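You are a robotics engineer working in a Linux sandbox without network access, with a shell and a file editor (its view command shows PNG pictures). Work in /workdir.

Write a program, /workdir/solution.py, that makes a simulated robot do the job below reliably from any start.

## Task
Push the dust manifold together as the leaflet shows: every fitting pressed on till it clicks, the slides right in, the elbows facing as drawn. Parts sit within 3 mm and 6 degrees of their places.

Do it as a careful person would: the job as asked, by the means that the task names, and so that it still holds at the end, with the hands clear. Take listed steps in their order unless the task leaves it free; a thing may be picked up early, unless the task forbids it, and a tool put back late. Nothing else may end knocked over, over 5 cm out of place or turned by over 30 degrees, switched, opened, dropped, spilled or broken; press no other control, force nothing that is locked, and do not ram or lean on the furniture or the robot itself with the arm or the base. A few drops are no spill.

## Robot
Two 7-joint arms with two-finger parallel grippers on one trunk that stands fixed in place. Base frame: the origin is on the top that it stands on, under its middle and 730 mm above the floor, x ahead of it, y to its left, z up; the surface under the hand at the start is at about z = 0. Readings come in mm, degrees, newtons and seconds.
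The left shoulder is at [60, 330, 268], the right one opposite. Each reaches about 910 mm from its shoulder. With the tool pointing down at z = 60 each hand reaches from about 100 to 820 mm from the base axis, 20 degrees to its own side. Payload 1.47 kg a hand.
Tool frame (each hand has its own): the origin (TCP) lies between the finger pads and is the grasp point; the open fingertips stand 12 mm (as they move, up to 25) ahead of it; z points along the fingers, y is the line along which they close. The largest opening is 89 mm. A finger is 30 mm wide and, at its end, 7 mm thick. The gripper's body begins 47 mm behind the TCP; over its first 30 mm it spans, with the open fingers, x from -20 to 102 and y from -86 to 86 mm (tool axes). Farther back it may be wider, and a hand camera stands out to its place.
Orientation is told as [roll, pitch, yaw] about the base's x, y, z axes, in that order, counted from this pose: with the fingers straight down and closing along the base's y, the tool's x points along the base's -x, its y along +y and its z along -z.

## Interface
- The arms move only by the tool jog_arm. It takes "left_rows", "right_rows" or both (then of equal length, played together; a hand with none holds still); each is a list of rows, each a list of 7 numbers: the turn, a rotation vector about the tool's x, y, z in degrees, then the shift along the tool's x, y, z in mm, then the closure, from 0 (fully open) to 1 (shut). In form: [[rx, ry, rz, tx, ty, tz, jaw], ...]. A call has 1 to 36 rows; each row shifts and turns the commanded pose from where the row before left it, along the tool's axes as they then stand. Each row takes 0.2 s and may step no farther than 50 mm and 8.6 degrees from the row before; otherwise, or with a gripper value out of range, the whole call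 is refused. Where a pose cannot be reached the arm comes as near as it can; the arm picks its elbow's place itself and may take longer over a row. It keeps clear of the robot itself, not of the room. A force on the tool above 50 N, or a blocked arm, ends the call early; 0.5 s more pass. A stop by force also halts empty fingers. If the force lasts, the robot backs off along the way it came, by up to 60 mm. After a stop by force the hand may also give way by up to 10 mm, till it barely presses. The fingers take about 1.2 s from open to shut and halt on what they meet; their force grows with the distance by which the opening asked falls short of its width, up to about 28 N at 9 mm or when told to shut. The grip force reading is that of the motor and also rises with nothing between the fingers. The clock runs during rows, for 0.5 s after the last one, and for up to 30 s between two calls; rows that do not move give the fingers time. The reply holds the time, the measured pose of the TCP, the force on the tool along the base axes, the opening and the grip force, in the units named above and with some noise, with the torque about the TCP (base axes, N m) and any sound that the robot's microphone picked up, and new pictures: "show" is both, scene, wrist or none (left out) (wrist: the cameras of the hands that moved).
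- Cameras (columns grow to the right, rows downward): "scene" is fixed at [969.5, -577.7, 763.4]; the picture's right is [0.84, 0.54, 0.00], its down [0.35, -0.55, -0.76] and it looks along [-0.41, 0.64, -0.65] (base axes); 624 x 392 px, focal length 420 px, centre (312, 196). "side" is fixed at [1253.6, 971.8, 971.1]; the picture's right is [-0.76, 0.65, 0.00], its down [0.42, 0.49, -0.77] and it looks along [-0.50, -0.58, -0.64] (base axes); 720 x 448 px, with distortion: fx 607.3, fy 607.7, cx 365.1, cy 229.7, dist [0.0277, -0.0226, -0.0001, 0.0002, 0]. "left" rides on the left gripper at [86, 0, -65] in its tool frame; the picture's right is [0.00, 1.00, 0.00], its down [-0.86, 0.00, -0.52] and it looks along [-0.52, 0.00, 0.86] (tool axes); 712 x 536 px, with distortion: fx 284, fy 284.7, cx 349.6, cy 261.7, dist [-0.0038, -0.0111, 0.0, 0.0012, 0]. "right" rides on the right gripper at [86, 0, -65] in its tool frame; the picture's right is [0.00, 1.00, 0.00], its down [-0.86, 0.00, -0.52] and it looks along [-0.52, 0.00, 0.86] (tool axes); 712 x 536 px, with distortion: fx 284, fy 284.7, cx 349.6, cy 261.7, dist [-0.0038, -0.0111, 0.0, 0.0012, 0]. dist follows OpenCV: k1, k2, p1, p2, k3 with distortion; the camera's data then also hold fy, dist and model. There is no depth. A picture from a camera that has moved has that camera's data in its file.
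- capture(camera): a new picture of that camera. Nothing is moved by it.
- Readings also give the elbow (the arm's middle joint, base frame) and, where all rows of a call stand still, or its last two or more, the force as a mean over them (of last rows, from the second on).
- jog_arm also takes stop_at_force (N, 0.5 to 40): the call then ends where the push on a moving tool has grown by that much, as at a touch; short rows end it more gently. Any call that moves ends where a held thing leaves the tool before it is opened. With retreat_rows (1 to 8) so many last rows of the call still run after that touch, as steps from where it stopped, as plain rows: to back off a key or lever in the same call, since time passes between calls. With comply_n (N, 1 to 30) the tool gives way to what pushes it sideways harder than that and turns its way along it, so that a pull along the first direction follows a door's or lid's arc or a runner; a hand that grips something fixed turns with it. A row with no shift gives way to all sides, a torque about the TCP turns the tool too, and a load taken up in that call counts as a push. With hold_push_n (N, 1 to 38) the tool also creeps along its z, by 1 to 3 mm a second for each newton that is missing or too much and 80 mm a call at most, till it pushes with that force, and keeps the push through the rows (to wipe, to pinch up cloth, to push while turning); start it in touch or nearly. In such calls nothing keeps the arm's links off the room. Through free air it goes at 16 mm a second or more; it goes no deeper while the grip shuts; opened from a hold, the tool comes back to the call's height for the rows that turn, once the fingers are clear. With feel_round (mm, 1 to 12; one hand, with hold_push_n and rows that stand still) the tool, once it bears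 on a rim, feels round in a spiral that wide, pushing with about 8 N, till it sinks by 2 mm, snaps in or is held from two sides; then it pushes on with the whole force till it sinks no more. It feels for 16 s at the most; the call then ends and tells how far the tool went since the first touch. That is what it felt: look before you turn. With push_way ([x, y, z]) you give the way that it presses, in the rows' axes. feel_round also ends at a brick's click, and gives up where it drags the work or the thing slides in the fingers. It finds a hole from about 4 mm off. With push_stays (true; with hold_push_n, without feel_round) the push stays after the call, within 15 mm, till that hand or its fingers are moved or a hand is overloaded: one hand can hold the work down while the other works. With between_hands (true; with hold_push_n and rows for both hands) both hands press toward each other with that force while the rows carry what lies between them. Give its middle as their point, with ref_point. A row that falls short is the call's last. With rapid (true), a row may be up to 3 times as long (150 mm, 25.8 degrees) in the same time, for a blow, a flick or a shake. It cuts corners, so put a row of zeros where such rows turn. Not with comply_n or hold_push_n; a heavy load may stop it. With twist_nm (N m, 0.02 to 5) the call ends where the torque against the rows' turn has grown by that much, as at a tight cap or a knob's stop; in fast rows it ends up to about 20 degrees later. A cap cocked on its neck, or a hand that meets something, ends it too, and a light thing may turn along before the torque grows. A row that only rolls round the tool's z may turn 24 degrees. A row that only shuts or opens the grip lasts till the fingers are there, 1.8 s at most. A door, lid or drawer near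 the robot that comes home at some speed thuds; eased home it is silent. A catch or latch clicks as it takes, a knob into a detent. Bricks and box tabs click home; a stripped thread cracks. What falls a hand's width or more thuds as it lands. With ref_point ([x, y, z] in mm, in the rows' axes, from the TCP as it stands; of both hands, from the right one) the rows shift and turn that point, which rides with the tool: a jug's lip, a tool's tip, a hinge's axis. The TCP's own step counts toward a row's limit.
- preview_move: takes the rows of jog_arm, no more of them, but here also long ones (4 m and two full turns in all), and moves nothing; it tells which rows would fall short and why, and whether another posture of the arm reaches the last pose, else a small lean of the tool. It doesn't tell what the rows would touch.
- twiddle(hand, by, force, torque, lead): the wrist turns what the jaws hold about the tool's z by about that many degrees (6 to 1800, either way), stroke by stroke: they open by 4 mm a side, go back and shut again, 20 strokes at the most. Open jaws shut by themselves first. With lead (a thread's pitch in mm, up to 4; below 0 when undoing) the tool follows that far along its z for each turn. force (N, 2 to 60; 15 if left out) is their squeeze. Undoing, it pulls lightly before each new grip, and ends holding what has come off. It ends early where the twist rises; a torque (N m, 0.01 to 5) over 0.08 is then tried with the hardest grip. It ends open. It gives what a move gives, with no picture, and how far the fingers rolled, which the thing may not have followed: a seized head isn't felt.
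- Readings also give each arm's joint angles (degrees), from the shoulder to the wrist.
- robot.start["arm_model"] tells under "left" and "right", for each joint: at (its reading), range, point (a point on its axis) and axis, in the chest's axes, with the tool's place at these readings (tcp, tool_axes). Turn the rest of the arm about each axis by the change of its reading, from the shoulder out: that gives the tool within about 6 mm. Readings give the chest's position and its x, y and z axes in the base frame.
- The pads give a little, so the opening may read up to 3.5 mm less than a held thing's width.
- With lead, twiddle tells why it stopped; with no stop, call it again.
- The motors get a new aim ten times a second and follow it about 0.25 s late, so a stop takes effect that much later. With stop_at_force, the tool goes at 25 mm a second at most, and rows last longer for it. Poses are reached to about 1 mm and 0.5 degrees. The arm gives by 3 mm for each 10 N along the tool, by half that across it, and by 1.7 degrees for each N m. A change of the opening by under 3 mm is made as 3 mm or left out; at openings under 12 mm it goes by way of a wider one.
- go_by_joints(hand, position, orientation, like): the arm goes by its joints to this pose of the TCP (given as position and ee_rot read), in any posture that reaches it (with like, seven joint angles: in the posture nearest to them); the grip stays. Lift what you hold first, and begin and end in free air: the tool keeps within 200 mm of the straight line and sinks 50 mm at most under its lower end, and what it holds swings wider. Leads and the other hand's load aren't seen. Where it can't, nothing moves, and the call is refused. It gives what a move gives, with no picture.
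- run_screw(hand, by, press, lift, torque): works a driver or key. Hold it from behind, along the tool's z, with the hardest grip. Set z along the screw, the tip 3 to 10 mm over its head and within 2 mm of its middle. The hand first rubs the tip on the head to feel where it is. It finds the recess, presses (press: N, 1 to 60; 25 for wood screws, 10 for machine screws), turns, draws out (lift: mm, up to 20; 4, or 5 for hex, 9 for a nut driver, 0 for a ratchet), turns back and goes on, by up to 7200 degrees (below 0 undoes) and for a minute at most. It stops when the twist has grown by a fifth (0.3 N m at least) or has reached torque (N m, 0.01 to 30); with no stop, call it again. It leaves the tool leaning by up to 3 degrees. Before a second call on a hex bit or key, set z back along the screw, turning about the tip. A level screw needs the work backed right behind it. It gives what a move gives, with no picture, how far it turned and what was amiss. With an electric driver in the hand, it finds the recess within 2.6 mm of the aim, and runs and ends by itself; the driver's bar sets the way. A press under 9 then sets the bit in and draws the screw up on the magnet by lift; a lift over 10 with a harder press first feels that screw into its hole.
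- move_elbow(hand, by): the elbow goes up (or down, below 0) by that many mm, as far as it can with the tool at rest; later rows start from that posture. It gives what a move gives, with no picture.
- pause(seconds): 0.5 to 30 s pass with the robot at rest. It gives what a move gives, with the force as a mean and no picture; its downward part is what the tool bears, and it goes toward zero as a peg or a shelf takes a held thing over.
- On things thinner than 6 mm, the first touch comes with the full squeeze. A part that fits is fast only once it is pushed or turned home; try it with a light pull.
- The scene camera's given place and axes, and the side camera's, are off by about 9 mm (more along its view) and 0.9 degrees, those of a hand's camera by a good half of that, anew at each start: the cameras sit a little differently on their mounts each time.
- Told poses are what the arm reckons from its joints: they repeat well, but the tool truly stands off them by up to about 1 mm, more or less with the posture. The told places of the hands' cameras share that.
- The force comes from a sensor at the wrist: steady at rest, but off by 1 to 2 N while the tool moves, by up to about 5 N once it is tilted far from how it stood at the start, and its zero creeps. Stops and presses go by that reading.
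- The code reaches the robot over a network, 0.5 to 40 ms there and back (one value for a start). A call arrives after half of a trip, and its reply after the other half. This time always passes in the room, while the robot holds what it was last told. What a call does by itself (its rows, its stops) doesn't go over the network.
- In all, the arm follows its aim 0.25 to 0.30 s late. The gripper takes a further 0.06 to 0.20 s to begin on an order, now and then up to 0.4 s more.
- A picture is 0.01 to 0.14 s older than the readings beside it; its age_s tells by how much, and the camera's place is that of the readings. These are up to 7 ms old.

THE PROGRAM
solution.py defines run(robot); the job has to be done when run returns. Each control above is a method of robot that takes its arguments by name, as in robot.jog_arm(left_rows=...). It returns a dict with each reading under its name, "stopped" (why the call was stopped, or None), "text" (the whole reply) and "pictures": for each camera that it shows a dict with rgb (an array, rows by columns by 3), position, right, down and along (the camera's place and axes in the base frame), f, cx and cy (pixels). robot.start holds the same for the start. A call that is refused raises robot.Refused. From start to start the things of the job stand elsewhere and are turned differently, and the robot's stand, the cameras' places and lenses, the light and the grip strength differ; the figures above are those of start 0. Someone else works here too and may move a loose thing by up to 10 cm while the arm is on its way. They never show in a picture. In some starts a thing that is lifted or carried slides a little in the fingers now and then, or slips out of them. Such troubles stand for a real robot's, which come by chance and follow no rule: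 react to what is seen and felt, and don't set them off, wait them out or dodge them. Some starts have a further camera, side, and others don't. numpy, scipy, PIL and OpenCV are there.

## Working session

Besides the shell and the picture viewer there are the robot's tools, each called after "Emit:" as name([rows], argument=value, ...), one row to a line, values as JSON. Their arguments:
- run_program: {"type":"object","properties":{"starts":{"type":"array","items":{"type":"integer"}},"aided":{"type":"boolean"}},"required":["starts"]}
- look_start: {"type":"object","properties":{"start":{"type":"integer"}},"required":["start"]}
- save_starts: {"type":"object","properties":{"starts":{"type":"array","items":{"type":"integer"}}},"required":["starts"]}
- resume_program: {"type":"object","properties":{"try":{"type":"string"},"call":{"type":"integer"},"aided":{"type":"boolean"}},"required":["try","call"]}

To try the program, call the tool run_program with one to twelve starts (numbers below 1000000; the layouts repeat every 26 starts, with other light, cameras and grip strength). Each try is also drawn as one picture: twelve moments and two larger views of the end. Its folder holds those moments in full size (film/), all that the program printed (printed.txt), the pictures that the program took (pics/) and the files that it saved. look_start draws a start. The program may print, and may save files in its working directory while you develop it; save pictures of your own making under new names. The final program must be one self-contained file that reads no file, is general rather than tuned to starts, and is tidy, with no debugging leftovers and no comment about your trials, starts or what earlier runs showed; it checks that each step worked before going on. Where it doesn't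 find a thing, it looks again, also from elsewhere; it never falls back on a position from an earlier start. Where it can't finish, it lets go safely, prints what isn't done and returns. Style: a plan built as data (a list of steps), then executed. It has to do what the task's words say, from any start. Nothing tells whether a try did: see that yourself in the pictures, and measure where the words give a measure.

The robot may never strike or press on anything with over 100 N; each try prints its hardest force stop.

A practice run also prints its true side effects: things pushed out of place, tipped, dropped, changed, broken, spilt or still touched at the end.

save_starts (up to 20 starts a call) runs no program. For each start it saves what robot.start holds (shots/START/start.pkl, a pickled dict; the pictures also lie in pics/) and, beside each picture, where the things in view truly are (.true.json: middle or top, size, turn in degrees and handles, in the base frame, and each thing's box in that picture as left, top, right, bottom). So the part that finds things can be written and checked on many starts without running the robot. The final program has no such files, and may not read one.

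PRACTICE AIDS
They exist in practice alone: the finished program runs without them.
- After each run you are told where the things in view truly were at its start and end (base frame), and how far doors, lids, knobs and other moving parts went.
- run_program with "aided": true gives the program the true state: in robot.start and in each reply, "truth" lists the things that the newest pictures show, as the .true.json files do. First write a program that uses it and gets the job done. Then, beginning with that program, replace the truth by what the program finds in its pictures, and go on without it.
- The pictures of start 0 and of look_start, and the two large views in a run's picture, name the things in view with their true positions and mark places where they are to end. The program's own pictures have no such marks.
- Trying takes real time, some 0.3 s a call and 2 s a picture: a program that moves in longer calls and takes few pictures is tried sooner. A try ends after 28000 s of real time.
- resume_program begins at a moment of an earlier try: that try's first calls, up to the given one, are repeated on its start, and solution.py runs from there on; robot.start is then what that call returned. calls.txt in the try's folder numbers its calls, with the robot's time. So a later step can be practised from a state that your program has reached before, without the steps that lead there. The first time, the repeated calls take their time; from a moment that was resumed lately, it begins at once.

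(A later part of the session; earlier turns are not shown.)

```bash
cd /workdir && ls && wc -l src/*.py && cat src/a_geometry.py src/b_shapes.py
```

```text
Ml.pkl
Mr.pkl
all.txt
base.py
dev.py
dev_head.py
devfit.py
e1.py
e2.py
e3.py
e4.py
e5.py
e6.py
m1.py
m2.py
m3.py
o0
o1
pics
runs
shots
solution.py
src
start0
t1.py
t2.py
t3.py
t4.py
t5.py
t6.py
t7.py
tools.py
v
  102 src/a_geometry.py
  181 src/b_shapes.py
  132 src/c_things.py
  157 src/d_body.py
  208 src/e_arm.py
  218 src/f_vision.py
   38 src/g_find.py
 1036 total
"""Assembles the dust manifold.

Lengths are in mm and angles in degrees; a pose is a 4 x 4 matrix. Every part has its origin in the
middle of its underside and z up as it sits in the finished manifold. The chamber's front, with the
labels, is its -y side.
"""
from dataclasses import dataclass, replace
from functools import cached_property
from itertools import combinations, product

import cv2
import numpy as np
from scipy.sparse.csgraph import dijkstra
from scipy.spatial import cKDTree
from scipy.spatial.distance import cdist
from scipy.spatial.transform import Rotation

X, Y, Z = np.eye(3)


# ---------------------------------------------------------------- poses

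def unit(v):
    v = np.asarray(v, float)
    return v / np.maximum(np.linalg.norm(v, axis=-1, keepdims=True), 1e-9)


def turn(rotvec):
    return Rotation.from_rotvec(rotvec, degrees=True).as_matrix()


def rotvec_of(rotation):
    return Rotation.from_matrix(rotation).as_rotvec(degrees=True)


def pose(place=(0, 0, 0), rotation=np.eye(3)):
    """One pose, or a stack of them from stacks of places and rotations."""
    place, rotation = np.asarray(place, float), np.asarray(rotation, float)
    out = np.zeros(np.broadcast_shapes(place.shape[:-1], rotation.shape[:-2]) + (4, 4))
    out[..., :3, :3], out[..., :3, 3], out[..., 3, 3] = rotation, place, 1
    return out


def inverse(frame):
    back = np.swapaxes(frame[..., :3, :3], -1, -2)
    return pose(-(back @ frame[..., :3, 3:])[..., 0], back)


def carry(frame, points):
    """Points given in a frame (or in each of a stack of frames), as seen from outside it."""
    points = np.asarray(points, float)
    if points.ndim == 1:
        return frame[..., :3, :3] @ points + frame[..., :3, 3]
    return points @ np.swapaxes(frame[..., :3, :3], -1, -2) + frame[..., None, :3, 3]


def shifted(frame, by):
    return pose(by) @ frame


def turned_about(point, rotvec):
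    rotation = turn(rotvec)
    return pose(point - rotation @ point, rotation)


def swing(source, target):
    """The shortest rotation that takes one direction to another."""
    axis = np.cross(source, target)
    angle = np.degrees(np.arctan2(np.linalg.norm(axis), np.dot(source, target)))
    return turn(unit(axis + 1e-7 * np.cross(source, [.3, .8, .5])) * angle)


def angle_between(a, b):
    return np.degrees(np.arccos(np.clip(np.sum(unit(a) * unit(b), axis=-1), -1, 1)))


def level(azimuth):
    """The level direction at an azimuth."""
    azimuth = np.radians(azimuth)
    return np.stack([np.cos(azimuth), np.sin(azimuth), 0 * azimuth], -1)


def azimuth_of(v):
    return np.degrees(np.arctan2(v[..., 1], v[..., 0]))


def spread(count):
    """Directions spread evenly over the sphere."""
    z = 1 - (2 * np.arange(count) + 1) / count
    return level(137.508 * np.arange(count)) * np.sqrt(1 - z * z)[:, None] + z[:, None] * Z


def between(start, end, spacing):
    """Points evenly spaced between two points, without these."""
    start, end = np.asarray(start, float), np.asarray(end, float)
    count = max(1, int(np.linalg.norm(end - start) / spacing + .47))
    return start + (end - start) * ((np.arange(count) + .5) / count)[:, None]


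def evenly(rows, count):
    """So many rows taken evenly from an array."""
    return rows[((np.arange(count) + .5) * len(rows) / max(count, 1)).astype(int)]


# ---------------------------------------------------------------- shapes

SPACING = 3.0

# A paint is a range each of ln(red / green), ln(green / blue) and the mean ln of the three.
PAINTS = {
    "red": ((.66, 9), (-.2, .5), (2.6, 9)),
    "yellow": ((.08, .7), (.72, 9), (3.3, 9)),
    "blue": ((-9, -.22), (-9, -.2), (3.0, 9)),
    "green": ((-9, -.22), (.15, 9), (3.0, 9)),
    "white": ((-.13, .17), (-.12, .2), (4.85, 9)),
    "grey": ((-.2, .14), (-.2, .13), (3.2, 5.1)),
    "dark": ((-.3, .25), (-.3, .25), (0, 4.15)),
    "wood": ((.12, .38), (.2, .55), (4.8, 9)),
    "paper": ((.01, .19), (.07, .27), (4.6, 9)),
    "peg": ((.22, .48), (.27, .62), (4.3, 9)),
}


class Tube:
    """A wall drawn as (radius, height, paint) corners and turned about z.

    With bend = (height, radius) the axis curves through a quarter turn toward +x from that height on.
    A corner's paint is that of the side which starts at it; a side without paint lies hidden.
    """
    CELL, BORDER = .125, 4

    def __init__(self, wall, place=(0, 0, 0), bend=None):
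        self.frame, self.bend = pose(place), bend
        corners = np.array([corner[:2] for corner in wall], float)
        self.foot = corners[:, 1].min() - self.BORDER
        size = (corners.max(0) + self.BORDER - [0, self.foot]) / self.CELL
        filled = np.zeros(size[::-1].astype(int), np.uint8)
        cv2.fillPoly(filled, [np.round((corners - [0, self.foot]) / self.CELL).astype(np.int32)], 1)
        self.solid = cv2.distanceTransform(filled, cv2.DIST_L2, 5) * self.CELL > .3
        self.creases, self.skin, self.bands = [], [], []
        for (*corner, paint), after, before in zip(wall, np.roll(corners, -1, 0), wall[-1:] + wall[:-1]):
            if corner[0] > 0 and (paint or before[2]):
                points, out, axis = self.ring(*corner)
                self.creases.append((points, np.cross(axis, out)))
            wider, higher = unit(after - corner)
            for radius, height in between(corner, after, SPACING) if paint else []:
                points, out, axis = self.ring(radius, height)
                self.skin.append((points, higher * out - wider * axis, paint))
                if higher > .5:
                    self.bands.append([*self.axis_at(height)[0] + place, *axis, radius, -wider / higher])
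        points = np.vstack([patch[0] for patch in self.skin + self.creases])
        self.low, self.high = points.min(0), points.max(0)

    def axis_at(self, height):
        if self.bend is None or height <= self.bend[0]:
            return height * Z, Z
        start, radius = self.bend
        angle = min((height - start) / radius, np.pi / 2)
        axis = np.sin(angle) * X + np.cos(angle) * Z
        centre = radius * (1 - np.cos(angle)) * X + (start + radius * np.sin(angle)) * Z
        return centre + (height - start - radius * angle) * axis, axis

    def ring(self, radius, height):
        centre, axis = self.axis_at(height)
        count = max(3, int(2 * np.pi * radius / SPACING))
        flat = level((np.arange(count) + height % 1) * 360 / count)
        out = flat[:, :1] * np.cross(Y, axis) + flat[:, 1:2] * Y
        return centre + radius * out, out, axis

    def inside(self, points):
        x, y, z = np.moveaxis(points, -1, 0)
        if self.bend is not None:
            start, radius = self.bend
            x, z = x - radius, z - start
            angle = np.clip(np.arctan2(z + x, z - x) + np.pi / 4, 0, np.pi / 2)
            cos, sin = np.cos(angle), np.sin(angle)
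            x, z = x * cos - z * sin + radius, x * sin + z * cos + start + radius * angle
        rows, columns = self.solid.shape
        row = np.clip((z - self.foot) / self.CELL + .5, 0, rows - 1).astype(np.int32)
        return self.solid[row, np.minimum(np.sqrt(x * x + y * y) / self.CELL + .5, columns - 1).astype(np.int32)]


class Block:
    """A box, perhaps with a bore along z. Lines, where given, are seen on it in place of its twelve edges."""

    def __init__(self, low, high, paint, bore=0.0, lines=None, frame=np.eye(4), spacing=SPACING):
        self.low, self.high, self.bore, self.frame = np.array(low, float), np.array(high, float), bore, frame
        self.creases, self.skin, self.bands = [], [], []
        corners = list(product(*zip(low, high)))
        if lines is None:
            lines = [(a, b) for a, b in combinations(corners, 2) if np.count_nonzero(np.subtract(a, b)) == 1]
        for start, end in [join for line in lines for join in zip(line, line[1:])]:
            points = between(start, end, spacing)
            self.creases.append((points, np.tile(unit(np.subtract(end, start)), (len(points), 1))))
        paints = [paint] * 3 if isinstance(paint, str) else paint
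        for axis, (end, sign) in product(range(3), ((self.low, -1), (self.high, 1))):
            grid = [[end[i]] if i == axis else between([low[i]], [high[i]], spacing)[:, 0] for i in range(3)]
            points = np.array(list(product(*grid)))
            points = points[np.hypot(points[:, 0], points[:, 1]) >= bore]
            self.skin.append((points, np.tile(sign * np.eye(3)[axis], (len(points), 1)), paints[axis]))

    def inside(self, points):
        hit = points[..., 0] ** 2 + points[..., 1] ** 2 > (self.bore + .3) ** 2 if self.bore else True
        for i in range(3):
            hit = hit & (points[..., i] > self.low[i] + .3) & (points[..., i] < self.high[i] - .3)
        return hit


class Shape:
    """Solid pieces joined into one thing, with the edges and the painted skin that a camera can see."""
    SIGHTS = spread(150)
    SKETCH_EDGES, SKETCH_SKIN = 48, 20

    def __init__(self, *pieces):
        self.pieces = [(piece, inverse(piece.frame)) for piece in pieces]

        def gathered(name):
            pairs = [(carry(piece.frame, patch[0]), patch[1] @ piece.frame[:3, :3].T)
                     for piece in pieces for patch in getattr(piece, name)]
            return [np.vstack(column) for column in zip(*pairs)]

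        self.creases, self.tangents = gathered("creases")
        self.bands = np.array([band for piece in pieces for band in piece.bands]).reshape(-1, 8)
        points, normals = gathered("skin")
        paints = np.concatenate([np.full(len(patch[0]), list(PAINTS).index(patch[2]) if patch[2] in PAINTS else -1)
                                 for piece in pieces for patch in piece.skin])
        bare = ~np.any([piece.inside(carry(local, points + .9 * normals)) for piece, local in self.pieces], 0)
        self.points, self.normals, self.paints = points[bare], normals[bare], paints[bare]
        self.cloud = np.vstack([self.points, self.creases])
        self.low, self.high = self.cloud.min(0), self.cloud.max(0)
        self.middle = (self.low + self.high) / 2
        self.radius = np.linalg.norm(self.cloud - self.middle, axis=1).max()
        self.hull = self.cloud[np.unique((spread(300) @ self.cloud.T).argmax(1))]
        self.sketches = {}

    def hides(self, points, eye):
        """Whether the shape lies between each of the points and the eye."""
        hidden = np.zeros(len(points), bool)
        for piece, local in self.pieces:
            starts = carry(local, points)
            rays = unit(carry(local, eye) - starts) + 1e-9
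            to_low, to_high = (piece.low + .3 - starts) / rays, (piece.high - .3 - starts) / rays
            near, far = np.maximum(np.minimum(to_low, to_high).max(1), 0), np.maximum(to_low, to_high).min(1)
            cross = (far > near) & ~hidden
            if cross.any():
                depths = near[cross, None] + (far - near)[cross, None] * np.linspace(.1, 1, 36) ** 1.5 - .1
                hidden[cross] = piece.inside((starts[cross, None] + depths[..., None] * rays[cross, None]).astype("f")).any(1)
        return hidden

    def edges(self, eye, count):
        """Points and tangents of the creases and outlines that the eye sees, out of about so many in all."""
        centre, axis, radius, slope = np.split(self.bands, [3, 6, 7], axis=1)
        height = np.sum((eye - centre) * axis, axis=1, keepdims=True)
        toward = eye - centre - height * axis
        cos = (radius - slope * height) / np.maximum(np.linalg.norm(toward, axis=1, keepdims=True), 1e-6)
        cos = np.where(abs(cos) < .97, cos, np.nan)
        ahead, aside = cos * unit(toward), np.sqrt(1 - cos ** 2) * np.cross(axis, unit(toward))
        outs = ahead + aside, ahead - aside
        points = np.vstack([self.creases] + [centre + radius * out for out in outs])
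        tangents = np.vstack([self.tangents] + [unit(axis - slope * out) for out in outs])
        chosen = np.flatnonzero(abs(np.sum(unit(eye - points) * tangents, axis=1)) < .96)
        chosen = evenly(chosen, min(count, len(chosen)))
        chosen = chosen[~self.hides(points[chosen], eye)]
        return points[chosen], tangents[chosen]

    def skin(self, eye, count):
        """Points and paints of the skin that the eye sees, out of so many spread evenly over what faces it."""
        facing = np.sum(unit(eye - self.points) * self.normals, axis=1)
        area = np.cumsum(np.where((facing > .3) & (self.paints >= 0), facing, 1e-9))
        chosen = np.searchsorted(area, area[-1] * (np.arange(count) + .5) / count)
        chosen = chosen[~self.hides(self.points[chosen] + .3 * self.normals[chosen], eye) & (self.paints[chosen] >= 0)]
        return self.points[chosen], self.paints[chosen]

    def sketch(self, directions):
        """For each direction, a fixed number of edge points and tangents, and of skin points and paints."""
        sights, which = np.unique((directions @ self.SIGHTS.T).argmax(1), return_inverse=True)
        for sight in set(sights) - set(self.sketches):
            eye = self.middle + self.SIGHTS[sight] * (300 + 2 * self.radius)
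            edges, skin = self.edges(eye, 4 * self.SKETCH_EDGES), self.skin(eye, 3 * self.SKETCH_SKIN)
            if not len(edges[0]) or not len(skin[0]):
                edges, skin = (self.creases, self.tangents), (self.points, np.maximum(self.paints, 0))
            self.sketches[sight] = [evenly(a, self.SKETCH_EDGES) for a in edges] + [evenly(a, self.SKETCH_SKIN) for a in skin]
        return [np.stack(column)[which] for column in zip(*(self.sketches[sight] for sight in sights))]
```

```bash
cd /workdir && cat src/c_things.py src/d_body.py
```

```text
# ---------------------------------------------------------------- the things on the bench

# How strongly a fit resists each shift and turn: a thing is either free or stays level on the bench.
FREE, LEVEL = (.05, .05, .05, .02, .02, .02), (.05, .05, 1e9, 1e9, 1e9, .05)

# The chamber's ports as x, y and pipe radius, and the heights at which things sit on them.
PORTS = {"red": (-100, -42, 20), "yellow": (5, -42, 16), "blue": (105, -42, 12.5),
         "cap": (-50, 52, 18), "adaptor": (60, 52, 22.5)}
DECK, FLANGE, STUB, SOCKET, PLATE_TOP, SLOT = 55, 63, 14, 15, 29, (19.6, 24.1)
RISER_LENGTHS = {"red": 84, "yellow": 69, "blue": 54}
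ELBOW_FACINGS = {"red": 180, "yellow": -90, "blue": 0}
SIZES = {"red": "large", "yellow": "medium", "blue": "small"}


@dataclass(eq=False)
class Thing:
    name: str
    shape: Shape
    pose: np.ndarray = None
    stiffness: tuple = LEVEL

    @property
    def middle(self):
        return carry(self.pose, self.shape.middle)


@dataclass(eq=False)
class Part(Thing):
    """A loose part; its seat is its pose on the chamber, and sides tells how many turns about z look alike."""
    stiffness: tuple = FREE
    kind: str = ""
    colour: str = ""
    sides: int = 1
    seat: np.ndarray = None
    grips: list = None
    needs: str = None
    fitted: bool = False

    @property
    def is_round(self):
        return self.sides == 0


def outline(half_x, half_y, z):
    return [(-half_x, -half_y, z), (half_x, -half_y, z), (half_x, half_y, z), (-half_x, half_y, z), (-half_x, -half_y, z)]


def socket(radius, paint):
    """The inside and the outside of a socket, from its floor round its lip."""
    return [(radius + 1, STUB, paint), (radius + 1, 0, paint), (radius + 3.5, 0, paint)]


def chamber_shape():
    box = Block((-150, -90, 0), (150, 90, DECK), ("any", "any", "wood"), lines=[outline(150, 90, DECK)])
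    return Shape(box, *(Tube([(0, DECK, None), (r + 6, DECK, "dark"), (r + 6, FLANGE, "dark"), (r, FLANGE, "white"),
                              (r, FLANGE + STUB, "white"), (r - 2.7, FLANGE + STUB, "any"), (r - 2.7, FLANGE, None),
                              (0, FLANGE, None)], (x, y, 0)) for x, y, r in PORTS.values()))


def leaflet_shape():
    lines = [[(-210, 0, 0), (210, 0, 0), (210, 0, 305), (-210, 0, 305), (-210, 0, 0)]]
    lines += [[(-201, 0, z), (201, 0, z)] for z in (145, 279)] + [[(x, 0, 9), (x, 0, 279)] for x in (-100, 0, 100)]
    return Shape(Block((-210, 0, 0), (210, 3, 305), "paper", lines=lines, frame=pose(rotation=turn(-30 * X)), spacing=6),
                 Block((-210, 0, 0), (210, 193, 2), "paper", spacing=6,
                       lines=[[(-210, 0, 2), (-210, 193, 2), (210, 193, 2), (210, 0, 2)]]))


def board_shape():
    return Shape(Block((-125, -155, 0), (125, 155, 9), ("any", "any", "grey"), lines=[outline(125, 155, 9)]))


def pegs_shape():
    return Shape(*(Tube([(0, 9, None), (r, 9, "any"), (r, 22, "peg"), (0, 22, None)], (x, y, 0))
                   for x, y, r in ((60, 0, 14.5), (-60, -40, 10.5), (60, -100, 7))))


def cap_shape(r):
    return Shape(Tube([(0, STUB, "green"), *socket(r, "green"), (r + 3.5, 20, "green"), (0, 20, None)]))


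def adaptor_shape(r):
    return Shape(Tube([*socket(r, "dark"), (r + 3.5, SOCKET, "dark"), (23, 17, "dark"), (16.8, 41, "dark"),
                       (16.5, 66, "dark"), (14.3, 66, "dark"), (14.3, 41, None), (20.5, STUB, None)]))


def gate_shape(r, paint):
    top = PLATE_TOP + STUB
    return Shape(Tube([*socket(r, paint), (r + 3.5, 14.5, None), (r, 14.5, None), (r, PLATE_TOP, paint), (r, top, paint),
                       (r - 2.3, top, paint), (r - 2.3, PLATE_TOP, None), (r - 2.3, STUB, None)]),
                 Block((-r - 8, -r - 8, 14.5), (r + 8, r + 8, PLATE_TOP), paint, bore=r - 2.3))


def slide_shape(r, paint):
    side, end = r + 2, r + 17
    edge = [(-side, -end, 4.2), (side, -end, 4.2), (side, end - 4, 4.2), (side - 2, end, 2), (2 - side, end, 2),
            (-side, end - 4, 4.2), (-side, -end, 4.2)]
    return Shape(Block((-side, -end, 0), (side, end, 4.2), "white", lines=[edge]),
                 Block((-7, .5 - end, 4.2), (7, 16 - end, 22), paint))


def riser_shape(r, length, paint):
    return Shape(Tube([*socket(r, "white"), (r + 3.5, SOCKET, "white"), (r, 20, "white"), (r, 22.4, paint), (r, 32, "white"),
                       (r, length, "white"), (r - 2.5, length, "any"), (r - 2.5, 32, None), (r - 2.5, STUB, None)]))


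def elbow_shape(r):
    ring = 19 + (r + 3) * np.pi / 2
    return Shape(Tube([*socket(r, "grey"), (r + 3.5, SOCKET, "grey"), (r, 19, "grey"), (r, ring - .4, "dark"),
                       (r + 1.5, ring - .4, "dark"), (r + 1.5, ring + 11.6, "dark"), (r - 3, ring + 11.6, "dark"),
                       (r - 3, ring, None), (r - 3, STUB, None)], bend=(19, r + 3)))


def all_parts():
    """The loose parts by name."""
    def seat(port, height, yaw=0, ahead=0):
        return pose((PORTS[port][0], PORTS[port][1] - ahead, FLANGE + height), turn(yaw * Z))

    parts = [Part("cap", cap_shape(18), kind="cap", colour="green", sides=0, seat=seat("cap", 0)),
             Part("adaptor", adaptor_shape(22.5), kind="adaptor", colour="dark", sides=0, seat=seat("adaptor", 0))]
    for colour, size in SIZES.items():
        r, length = PORTS[colour][2], RISER_LENGTHS[colour]
        parts += [
            Part(f"{colour} gate", gate_shape(r, colour), kind="gate", colour=colour, sides=4, seat=seat(colour, 0)),
            Part(f"{colour} slide", slide_shape(r, colour), kind="slide", colour=colour, needs=f"{colour} gate",
                 seat=seat(colour, 19.8, ahead=13)),
            Part(f"{size} riser", riser_shape(r, length, colour), kind="riser", colour=colour, sides=0,
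                 needs=f"{colour} gate", seat=seat(colour, PLATE_TOP)),
            Part(f"{size} elbow", elbow_shape(r), kind="elbow", colour="dark", needs=f"{size} riser",
                 seat=seat(colour, PLATE_TOP + length - STUB, ELBOW_FACINGS[colour]))]
    return {part.name: part for part in parts}


# ---------------------------------------------------------------- the robot's body

WIDEST = 89.0
TOOL_DOWN = np.diag([-1.0, 1.0, -1.0])
HAND_CAMERA = pose((86, 0, -65), np.array([[0, 1, 0], [-.8549, 0, -.5189], [-.5189, 0, .8549]]).T)


def balls_at(centres, radius):
    """Balls are rows of x, y, z and radius."""
    centres = np.asarray(centres, float)
    return np.concatenate([centres, np.broadcast_to(radius, centres.shape[:-1])[..., None]], -1)


def balls_in(low, high, radius):
    """Balls that fill a box and bulge a little over its faces."""
    inset = .8 * radius
    grid = [np.linspace(a + inset, b - inset, 1 + int(np.ceil((b - a - 2 * inset) / (2 * radius))))
            for a, b in zip(low, high)]
    return balls_at(list(product(*grid)), radius)


def carry_balls(frame, balls):
    return balls_at(carry(frame, balls[:, :3]), balls[:, 3])


def gap_between(these, those):
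    """The least gap between two sets of balls; the first may be a stack of sets."""
    apart = cdist(these[..., :3].reshape(-1, 3), those[:, :3]) - those[:, 3]
    return (apart.min(1).reshape(these.shape[:-1]) - these[..., 3]).min(-1)


def fingertip(opening):
    """How far the fingertips stand ahead of the TCP."""
    return np.sqrt(55 ** 2 - (opening / 2 - 9) ** 2) - 30


PAD = np.vstack([balls_in((-15, 0, -12), (15, 7, 0), 2.2), balls_in((-15, 0, -40), (15, 7, -12), 4.38),
                 balls_in((-9, 7, -48), (9, 15, -10), 5)])
PALM = np.vstack([balls_in((-24, -53, -80), (24, 53, -48), 11), balls_in((-35, -53, -160), (35, 53, -80), 24),
                  balls_at(between((30, 0, -126), (84, 0, -90), 14), 12),
                  balls_at([(94, 0, -83), (-46, 0, -92), (-46, 0, -111), (0, 0, -175)], [25, 21, 21, 52])])


def gripper_balls(opening):
    """The gripper in the tool's frame."""
    root = np.array([0, opening / 2, fingertip(opening)])
    hinge, knuckle = root + (0, 10, -47), root + (0, 38, -79)
    links = np.vstack([between(hinge, knuckle, 8), [knuckle], between(knuckle, (0, 35, -91), 14),
                       between(hinge, (0, 20, -76), 14) + 6 * X, between(hinge, (0, 20, -76), 14) - 6 * X])
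    finger = np.vstack([PAD + [*root, 0], balls_at(links, 10)])
    return np.vstack([finger, finger * [1, -1, 1, 1], PALM])


def rough_gripper_balls(opening):
    """A few large balls that hold the gripper."""
    side, tip = opening / 2, fingertip(opening)
    half = np.array([(0, side + 5, tip - 11, 20), (0, side + 8, tip - 38, 22), (0, side + 30, tip - 75, 25),
                     (0, 28, -72, 37), (0, 25, -120, 48)])
    middle = [(94, 0, -83, 26), (60, 0, -108, 22), (-42, 0, -101, 30), (0, 0, -170, 55)]
    return np.vstack([half, half * [1, -1, 1, 1], middle])


def mast_balls():
    """The camera mast that stands between the arms."""
    return np.vstack([balls_at([(-10, 0, 20), (0, 0, 65), (-50, 0, 75), (-95, 0, 75)], 54),
                      balls_at(between((-20, 0, 100), (-190, 0, 900), 30), 36)])


class Linkage:
    """One arm's kinematics. Postures are stacks of seven joint angles."""
    COUNTS, GIRTHS = [5, 1, 2, 7, 2, 3], [62, 66, 60, 52, 50, 50]

    def __init__(self, model, chest):
        self.rest, self.limits = np.array(model["at"]), np.array(model["range"]).T + [[4], [-4]]
        self.points, self.axes = carry(chest, model["point"]), unit(model["axis"]) @ chest[:3, :3].T
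        self.tool = chest @ pose(model["tcp"], Rotation.from_matrix(np.transpose(model["tool_axes"])).as_matrix())
        self.twists = np.zeros((7, 4, 4))
        self.twists[:, :3, :3] = np.cross(np.eye(3), self.axes[:, None])
        self.twists[:, :3, 3] = np.cross(self.points, self.axes)
        self.limits[1, 3] = 147
        self.shoulder = self.points[0]
        self.column = balls_at(between(self.shoulder * [1, 1, 0], self.shoulder, 30), 58)
        low, high = (-140, -45, -50, 15, -170, -60, 0), (140, 100, 50, 145, 170, 170, 0)
        self.samples = np.random.default_rng(0).uniform(low, high, (40000, 7))
        self.sample_tools = self.forward(self.samples)[0]
        self.finder = cKDTree(self.bearing(self.sample_tools))

    @staticmethod
    def bearing(tools):
        return np.hstack([tools[:, :3, 3] - 247 * tools[:, :3, 2], 200 * tools[:, :3, 2]])

    def forward(self, postures):
        """The tool's pose, and a point and the axis of each joint."""
        angles = np.radians(postures - self.rest)[..., None, None]
        turns = np.eye(4) + np.sin(angles) * self.twists + (1 - np.cos(angles)) * (self.twists @ self.twists)
        for i in range(1, 7):
            turns[..., i, :, :] = turns[..., i - 1, :, :] @ turns[..., i, :, :]
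        points = (turns[..., :3, :3] @ self.points[..., None])[..., 0] + turns[..., :3, 3]
        return turns[..., 6, :, :] @ self.tool, points, (turns[..., :3, :3] @ self.axes[..., None])[..., 0]

    def solve(self, targets, postures, rounds=14):
        """The postures near the given ones that put the tool at the targets, and which of them get there."""
        for _ in range(rounds):
            tools, points, axes = self.forward(postures)
            miss = np.hstack([(targets[..., :3, 3] - tools[:, :3, 3]) / 5,
                              rotvec_of(targets[..., :3, :3] @ np.swapaxes(tools[:, :3, :3], 1, 2))])
            rates = np.dstack([np.cross(axes, tools[:, None, :3, 3] - points) * np.radians(1 / 5), axes])
            step = (rates @ np.linalg.solve(np.swapaxes(rates, 1, 2) @ rates + 1e-3 * np.eye(6), miss[..., None]))[..., 0]
            postures = np.clip(postures + step / np.maximum(1, abs(step).max(1, keepdims=True) / 25), *self.limits)
        return postures, np.linalg.norm(miss, axis=1) < .1

    def guesses(self, targets, count):
        """For each target, so many sampled postures that come near it."""
        nearest = self.finder.query(self.bearing(targets), count)[1]
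        roll = np.swapaxes(self.sample_tools[nearest, :3, :3], -1, -2) @ targets[:, None, :3, :3]
        postures = self.samples[nearest]
        postures[..., 6] = azimuth_of(roll[..., 0]) * np.sign(self.axes[6] @ self.tool[:3, 2])
        return postures

    def strain(self, postures):
        """Grows with a twisted, stretched or nearly singular posture, and near the ends of the joints."""
        slack = np.minimum(postures - self.limits[0], self.limits[1] - postures)
        return (np.maximum(15 - slack, 0).sum(-1) / 8 + abs(postures[..., 2]) / 60 + abs(postures[..., 4]) / 120
                + np.maximum(30 - abs(postures[..., 5]), 0) / 10 + np.maximum(-20 - postures[..., 1], 0) / 10)

    def balls(self, postures):
        """The tool's pose, and the moving links as balls."""
        tools, points, axes = self.forward(postures)
        shoulder, upper, elbow, wrist, flange = (points[..., i, :] for i in (1, 2, 3, 5, 6))
        forearm = wrist + .75 * np.sum((elbow - wrist) * axes[..., 4, :], -1, keepdims=True) * axes[..., 4, :]
        chain = np.stack([shoulder, upper, elbow, forearm, wrist, flange - 97 * tools[..., :3, 2], flange], -2)
        links = [balls_at(chain[..., i, :] * (1 - part) + chain[..., i + 1, :] * part, self.GIRTHS[i])
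                 for i, count in enumerate(self.COUNTS) for part in np.arange(count) / count]
        inward = -85 * np.sign(self.shoulder[1]) * axes[..., 1, :]
        housings = [shoulder + inward + part * (upper - shoulder) for part in (0, .2, .4)]
        housings += [joint + aside * axes[..., i, :] for i, joint in ((3, elbow), (5, wrist), (5, .7 * wrist + .3 * forearm))
                     for aside in (-45, 45)]
        return tools, np.stack([balls_at(centre, 52) for centre in housings] + links, -2)


class Obstacles:
    """The bench top and a cloud of points on the things that stand on it."""

    def __init__(self, points):
        self.tree = cKDTree(points, balanced_tree=False, compact_nodes=False)

    def gap(self, balls, enough=30.0):
        """The least gap to a set of balls, or to each of a stack of sets, as far as it is under enough."""
        radii = balls.reshape(-1, *balls.shape[-2:])[0, :, 3]
        gaps = np.minimum(balls[..., 2] - radii, enough)
        for group in (radii <= 5, (radii > 5) & (radii <= 26), radii > 26):
            if group.any():
                apart = self.tree.query(balls[..., group, :3], distance_upper_bound=radii[group].max() + enough)[0]
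                gaps[..., group] = np.minimum(gaps[..., group], apart - radii[group])
        return gaps.min(-1)
```

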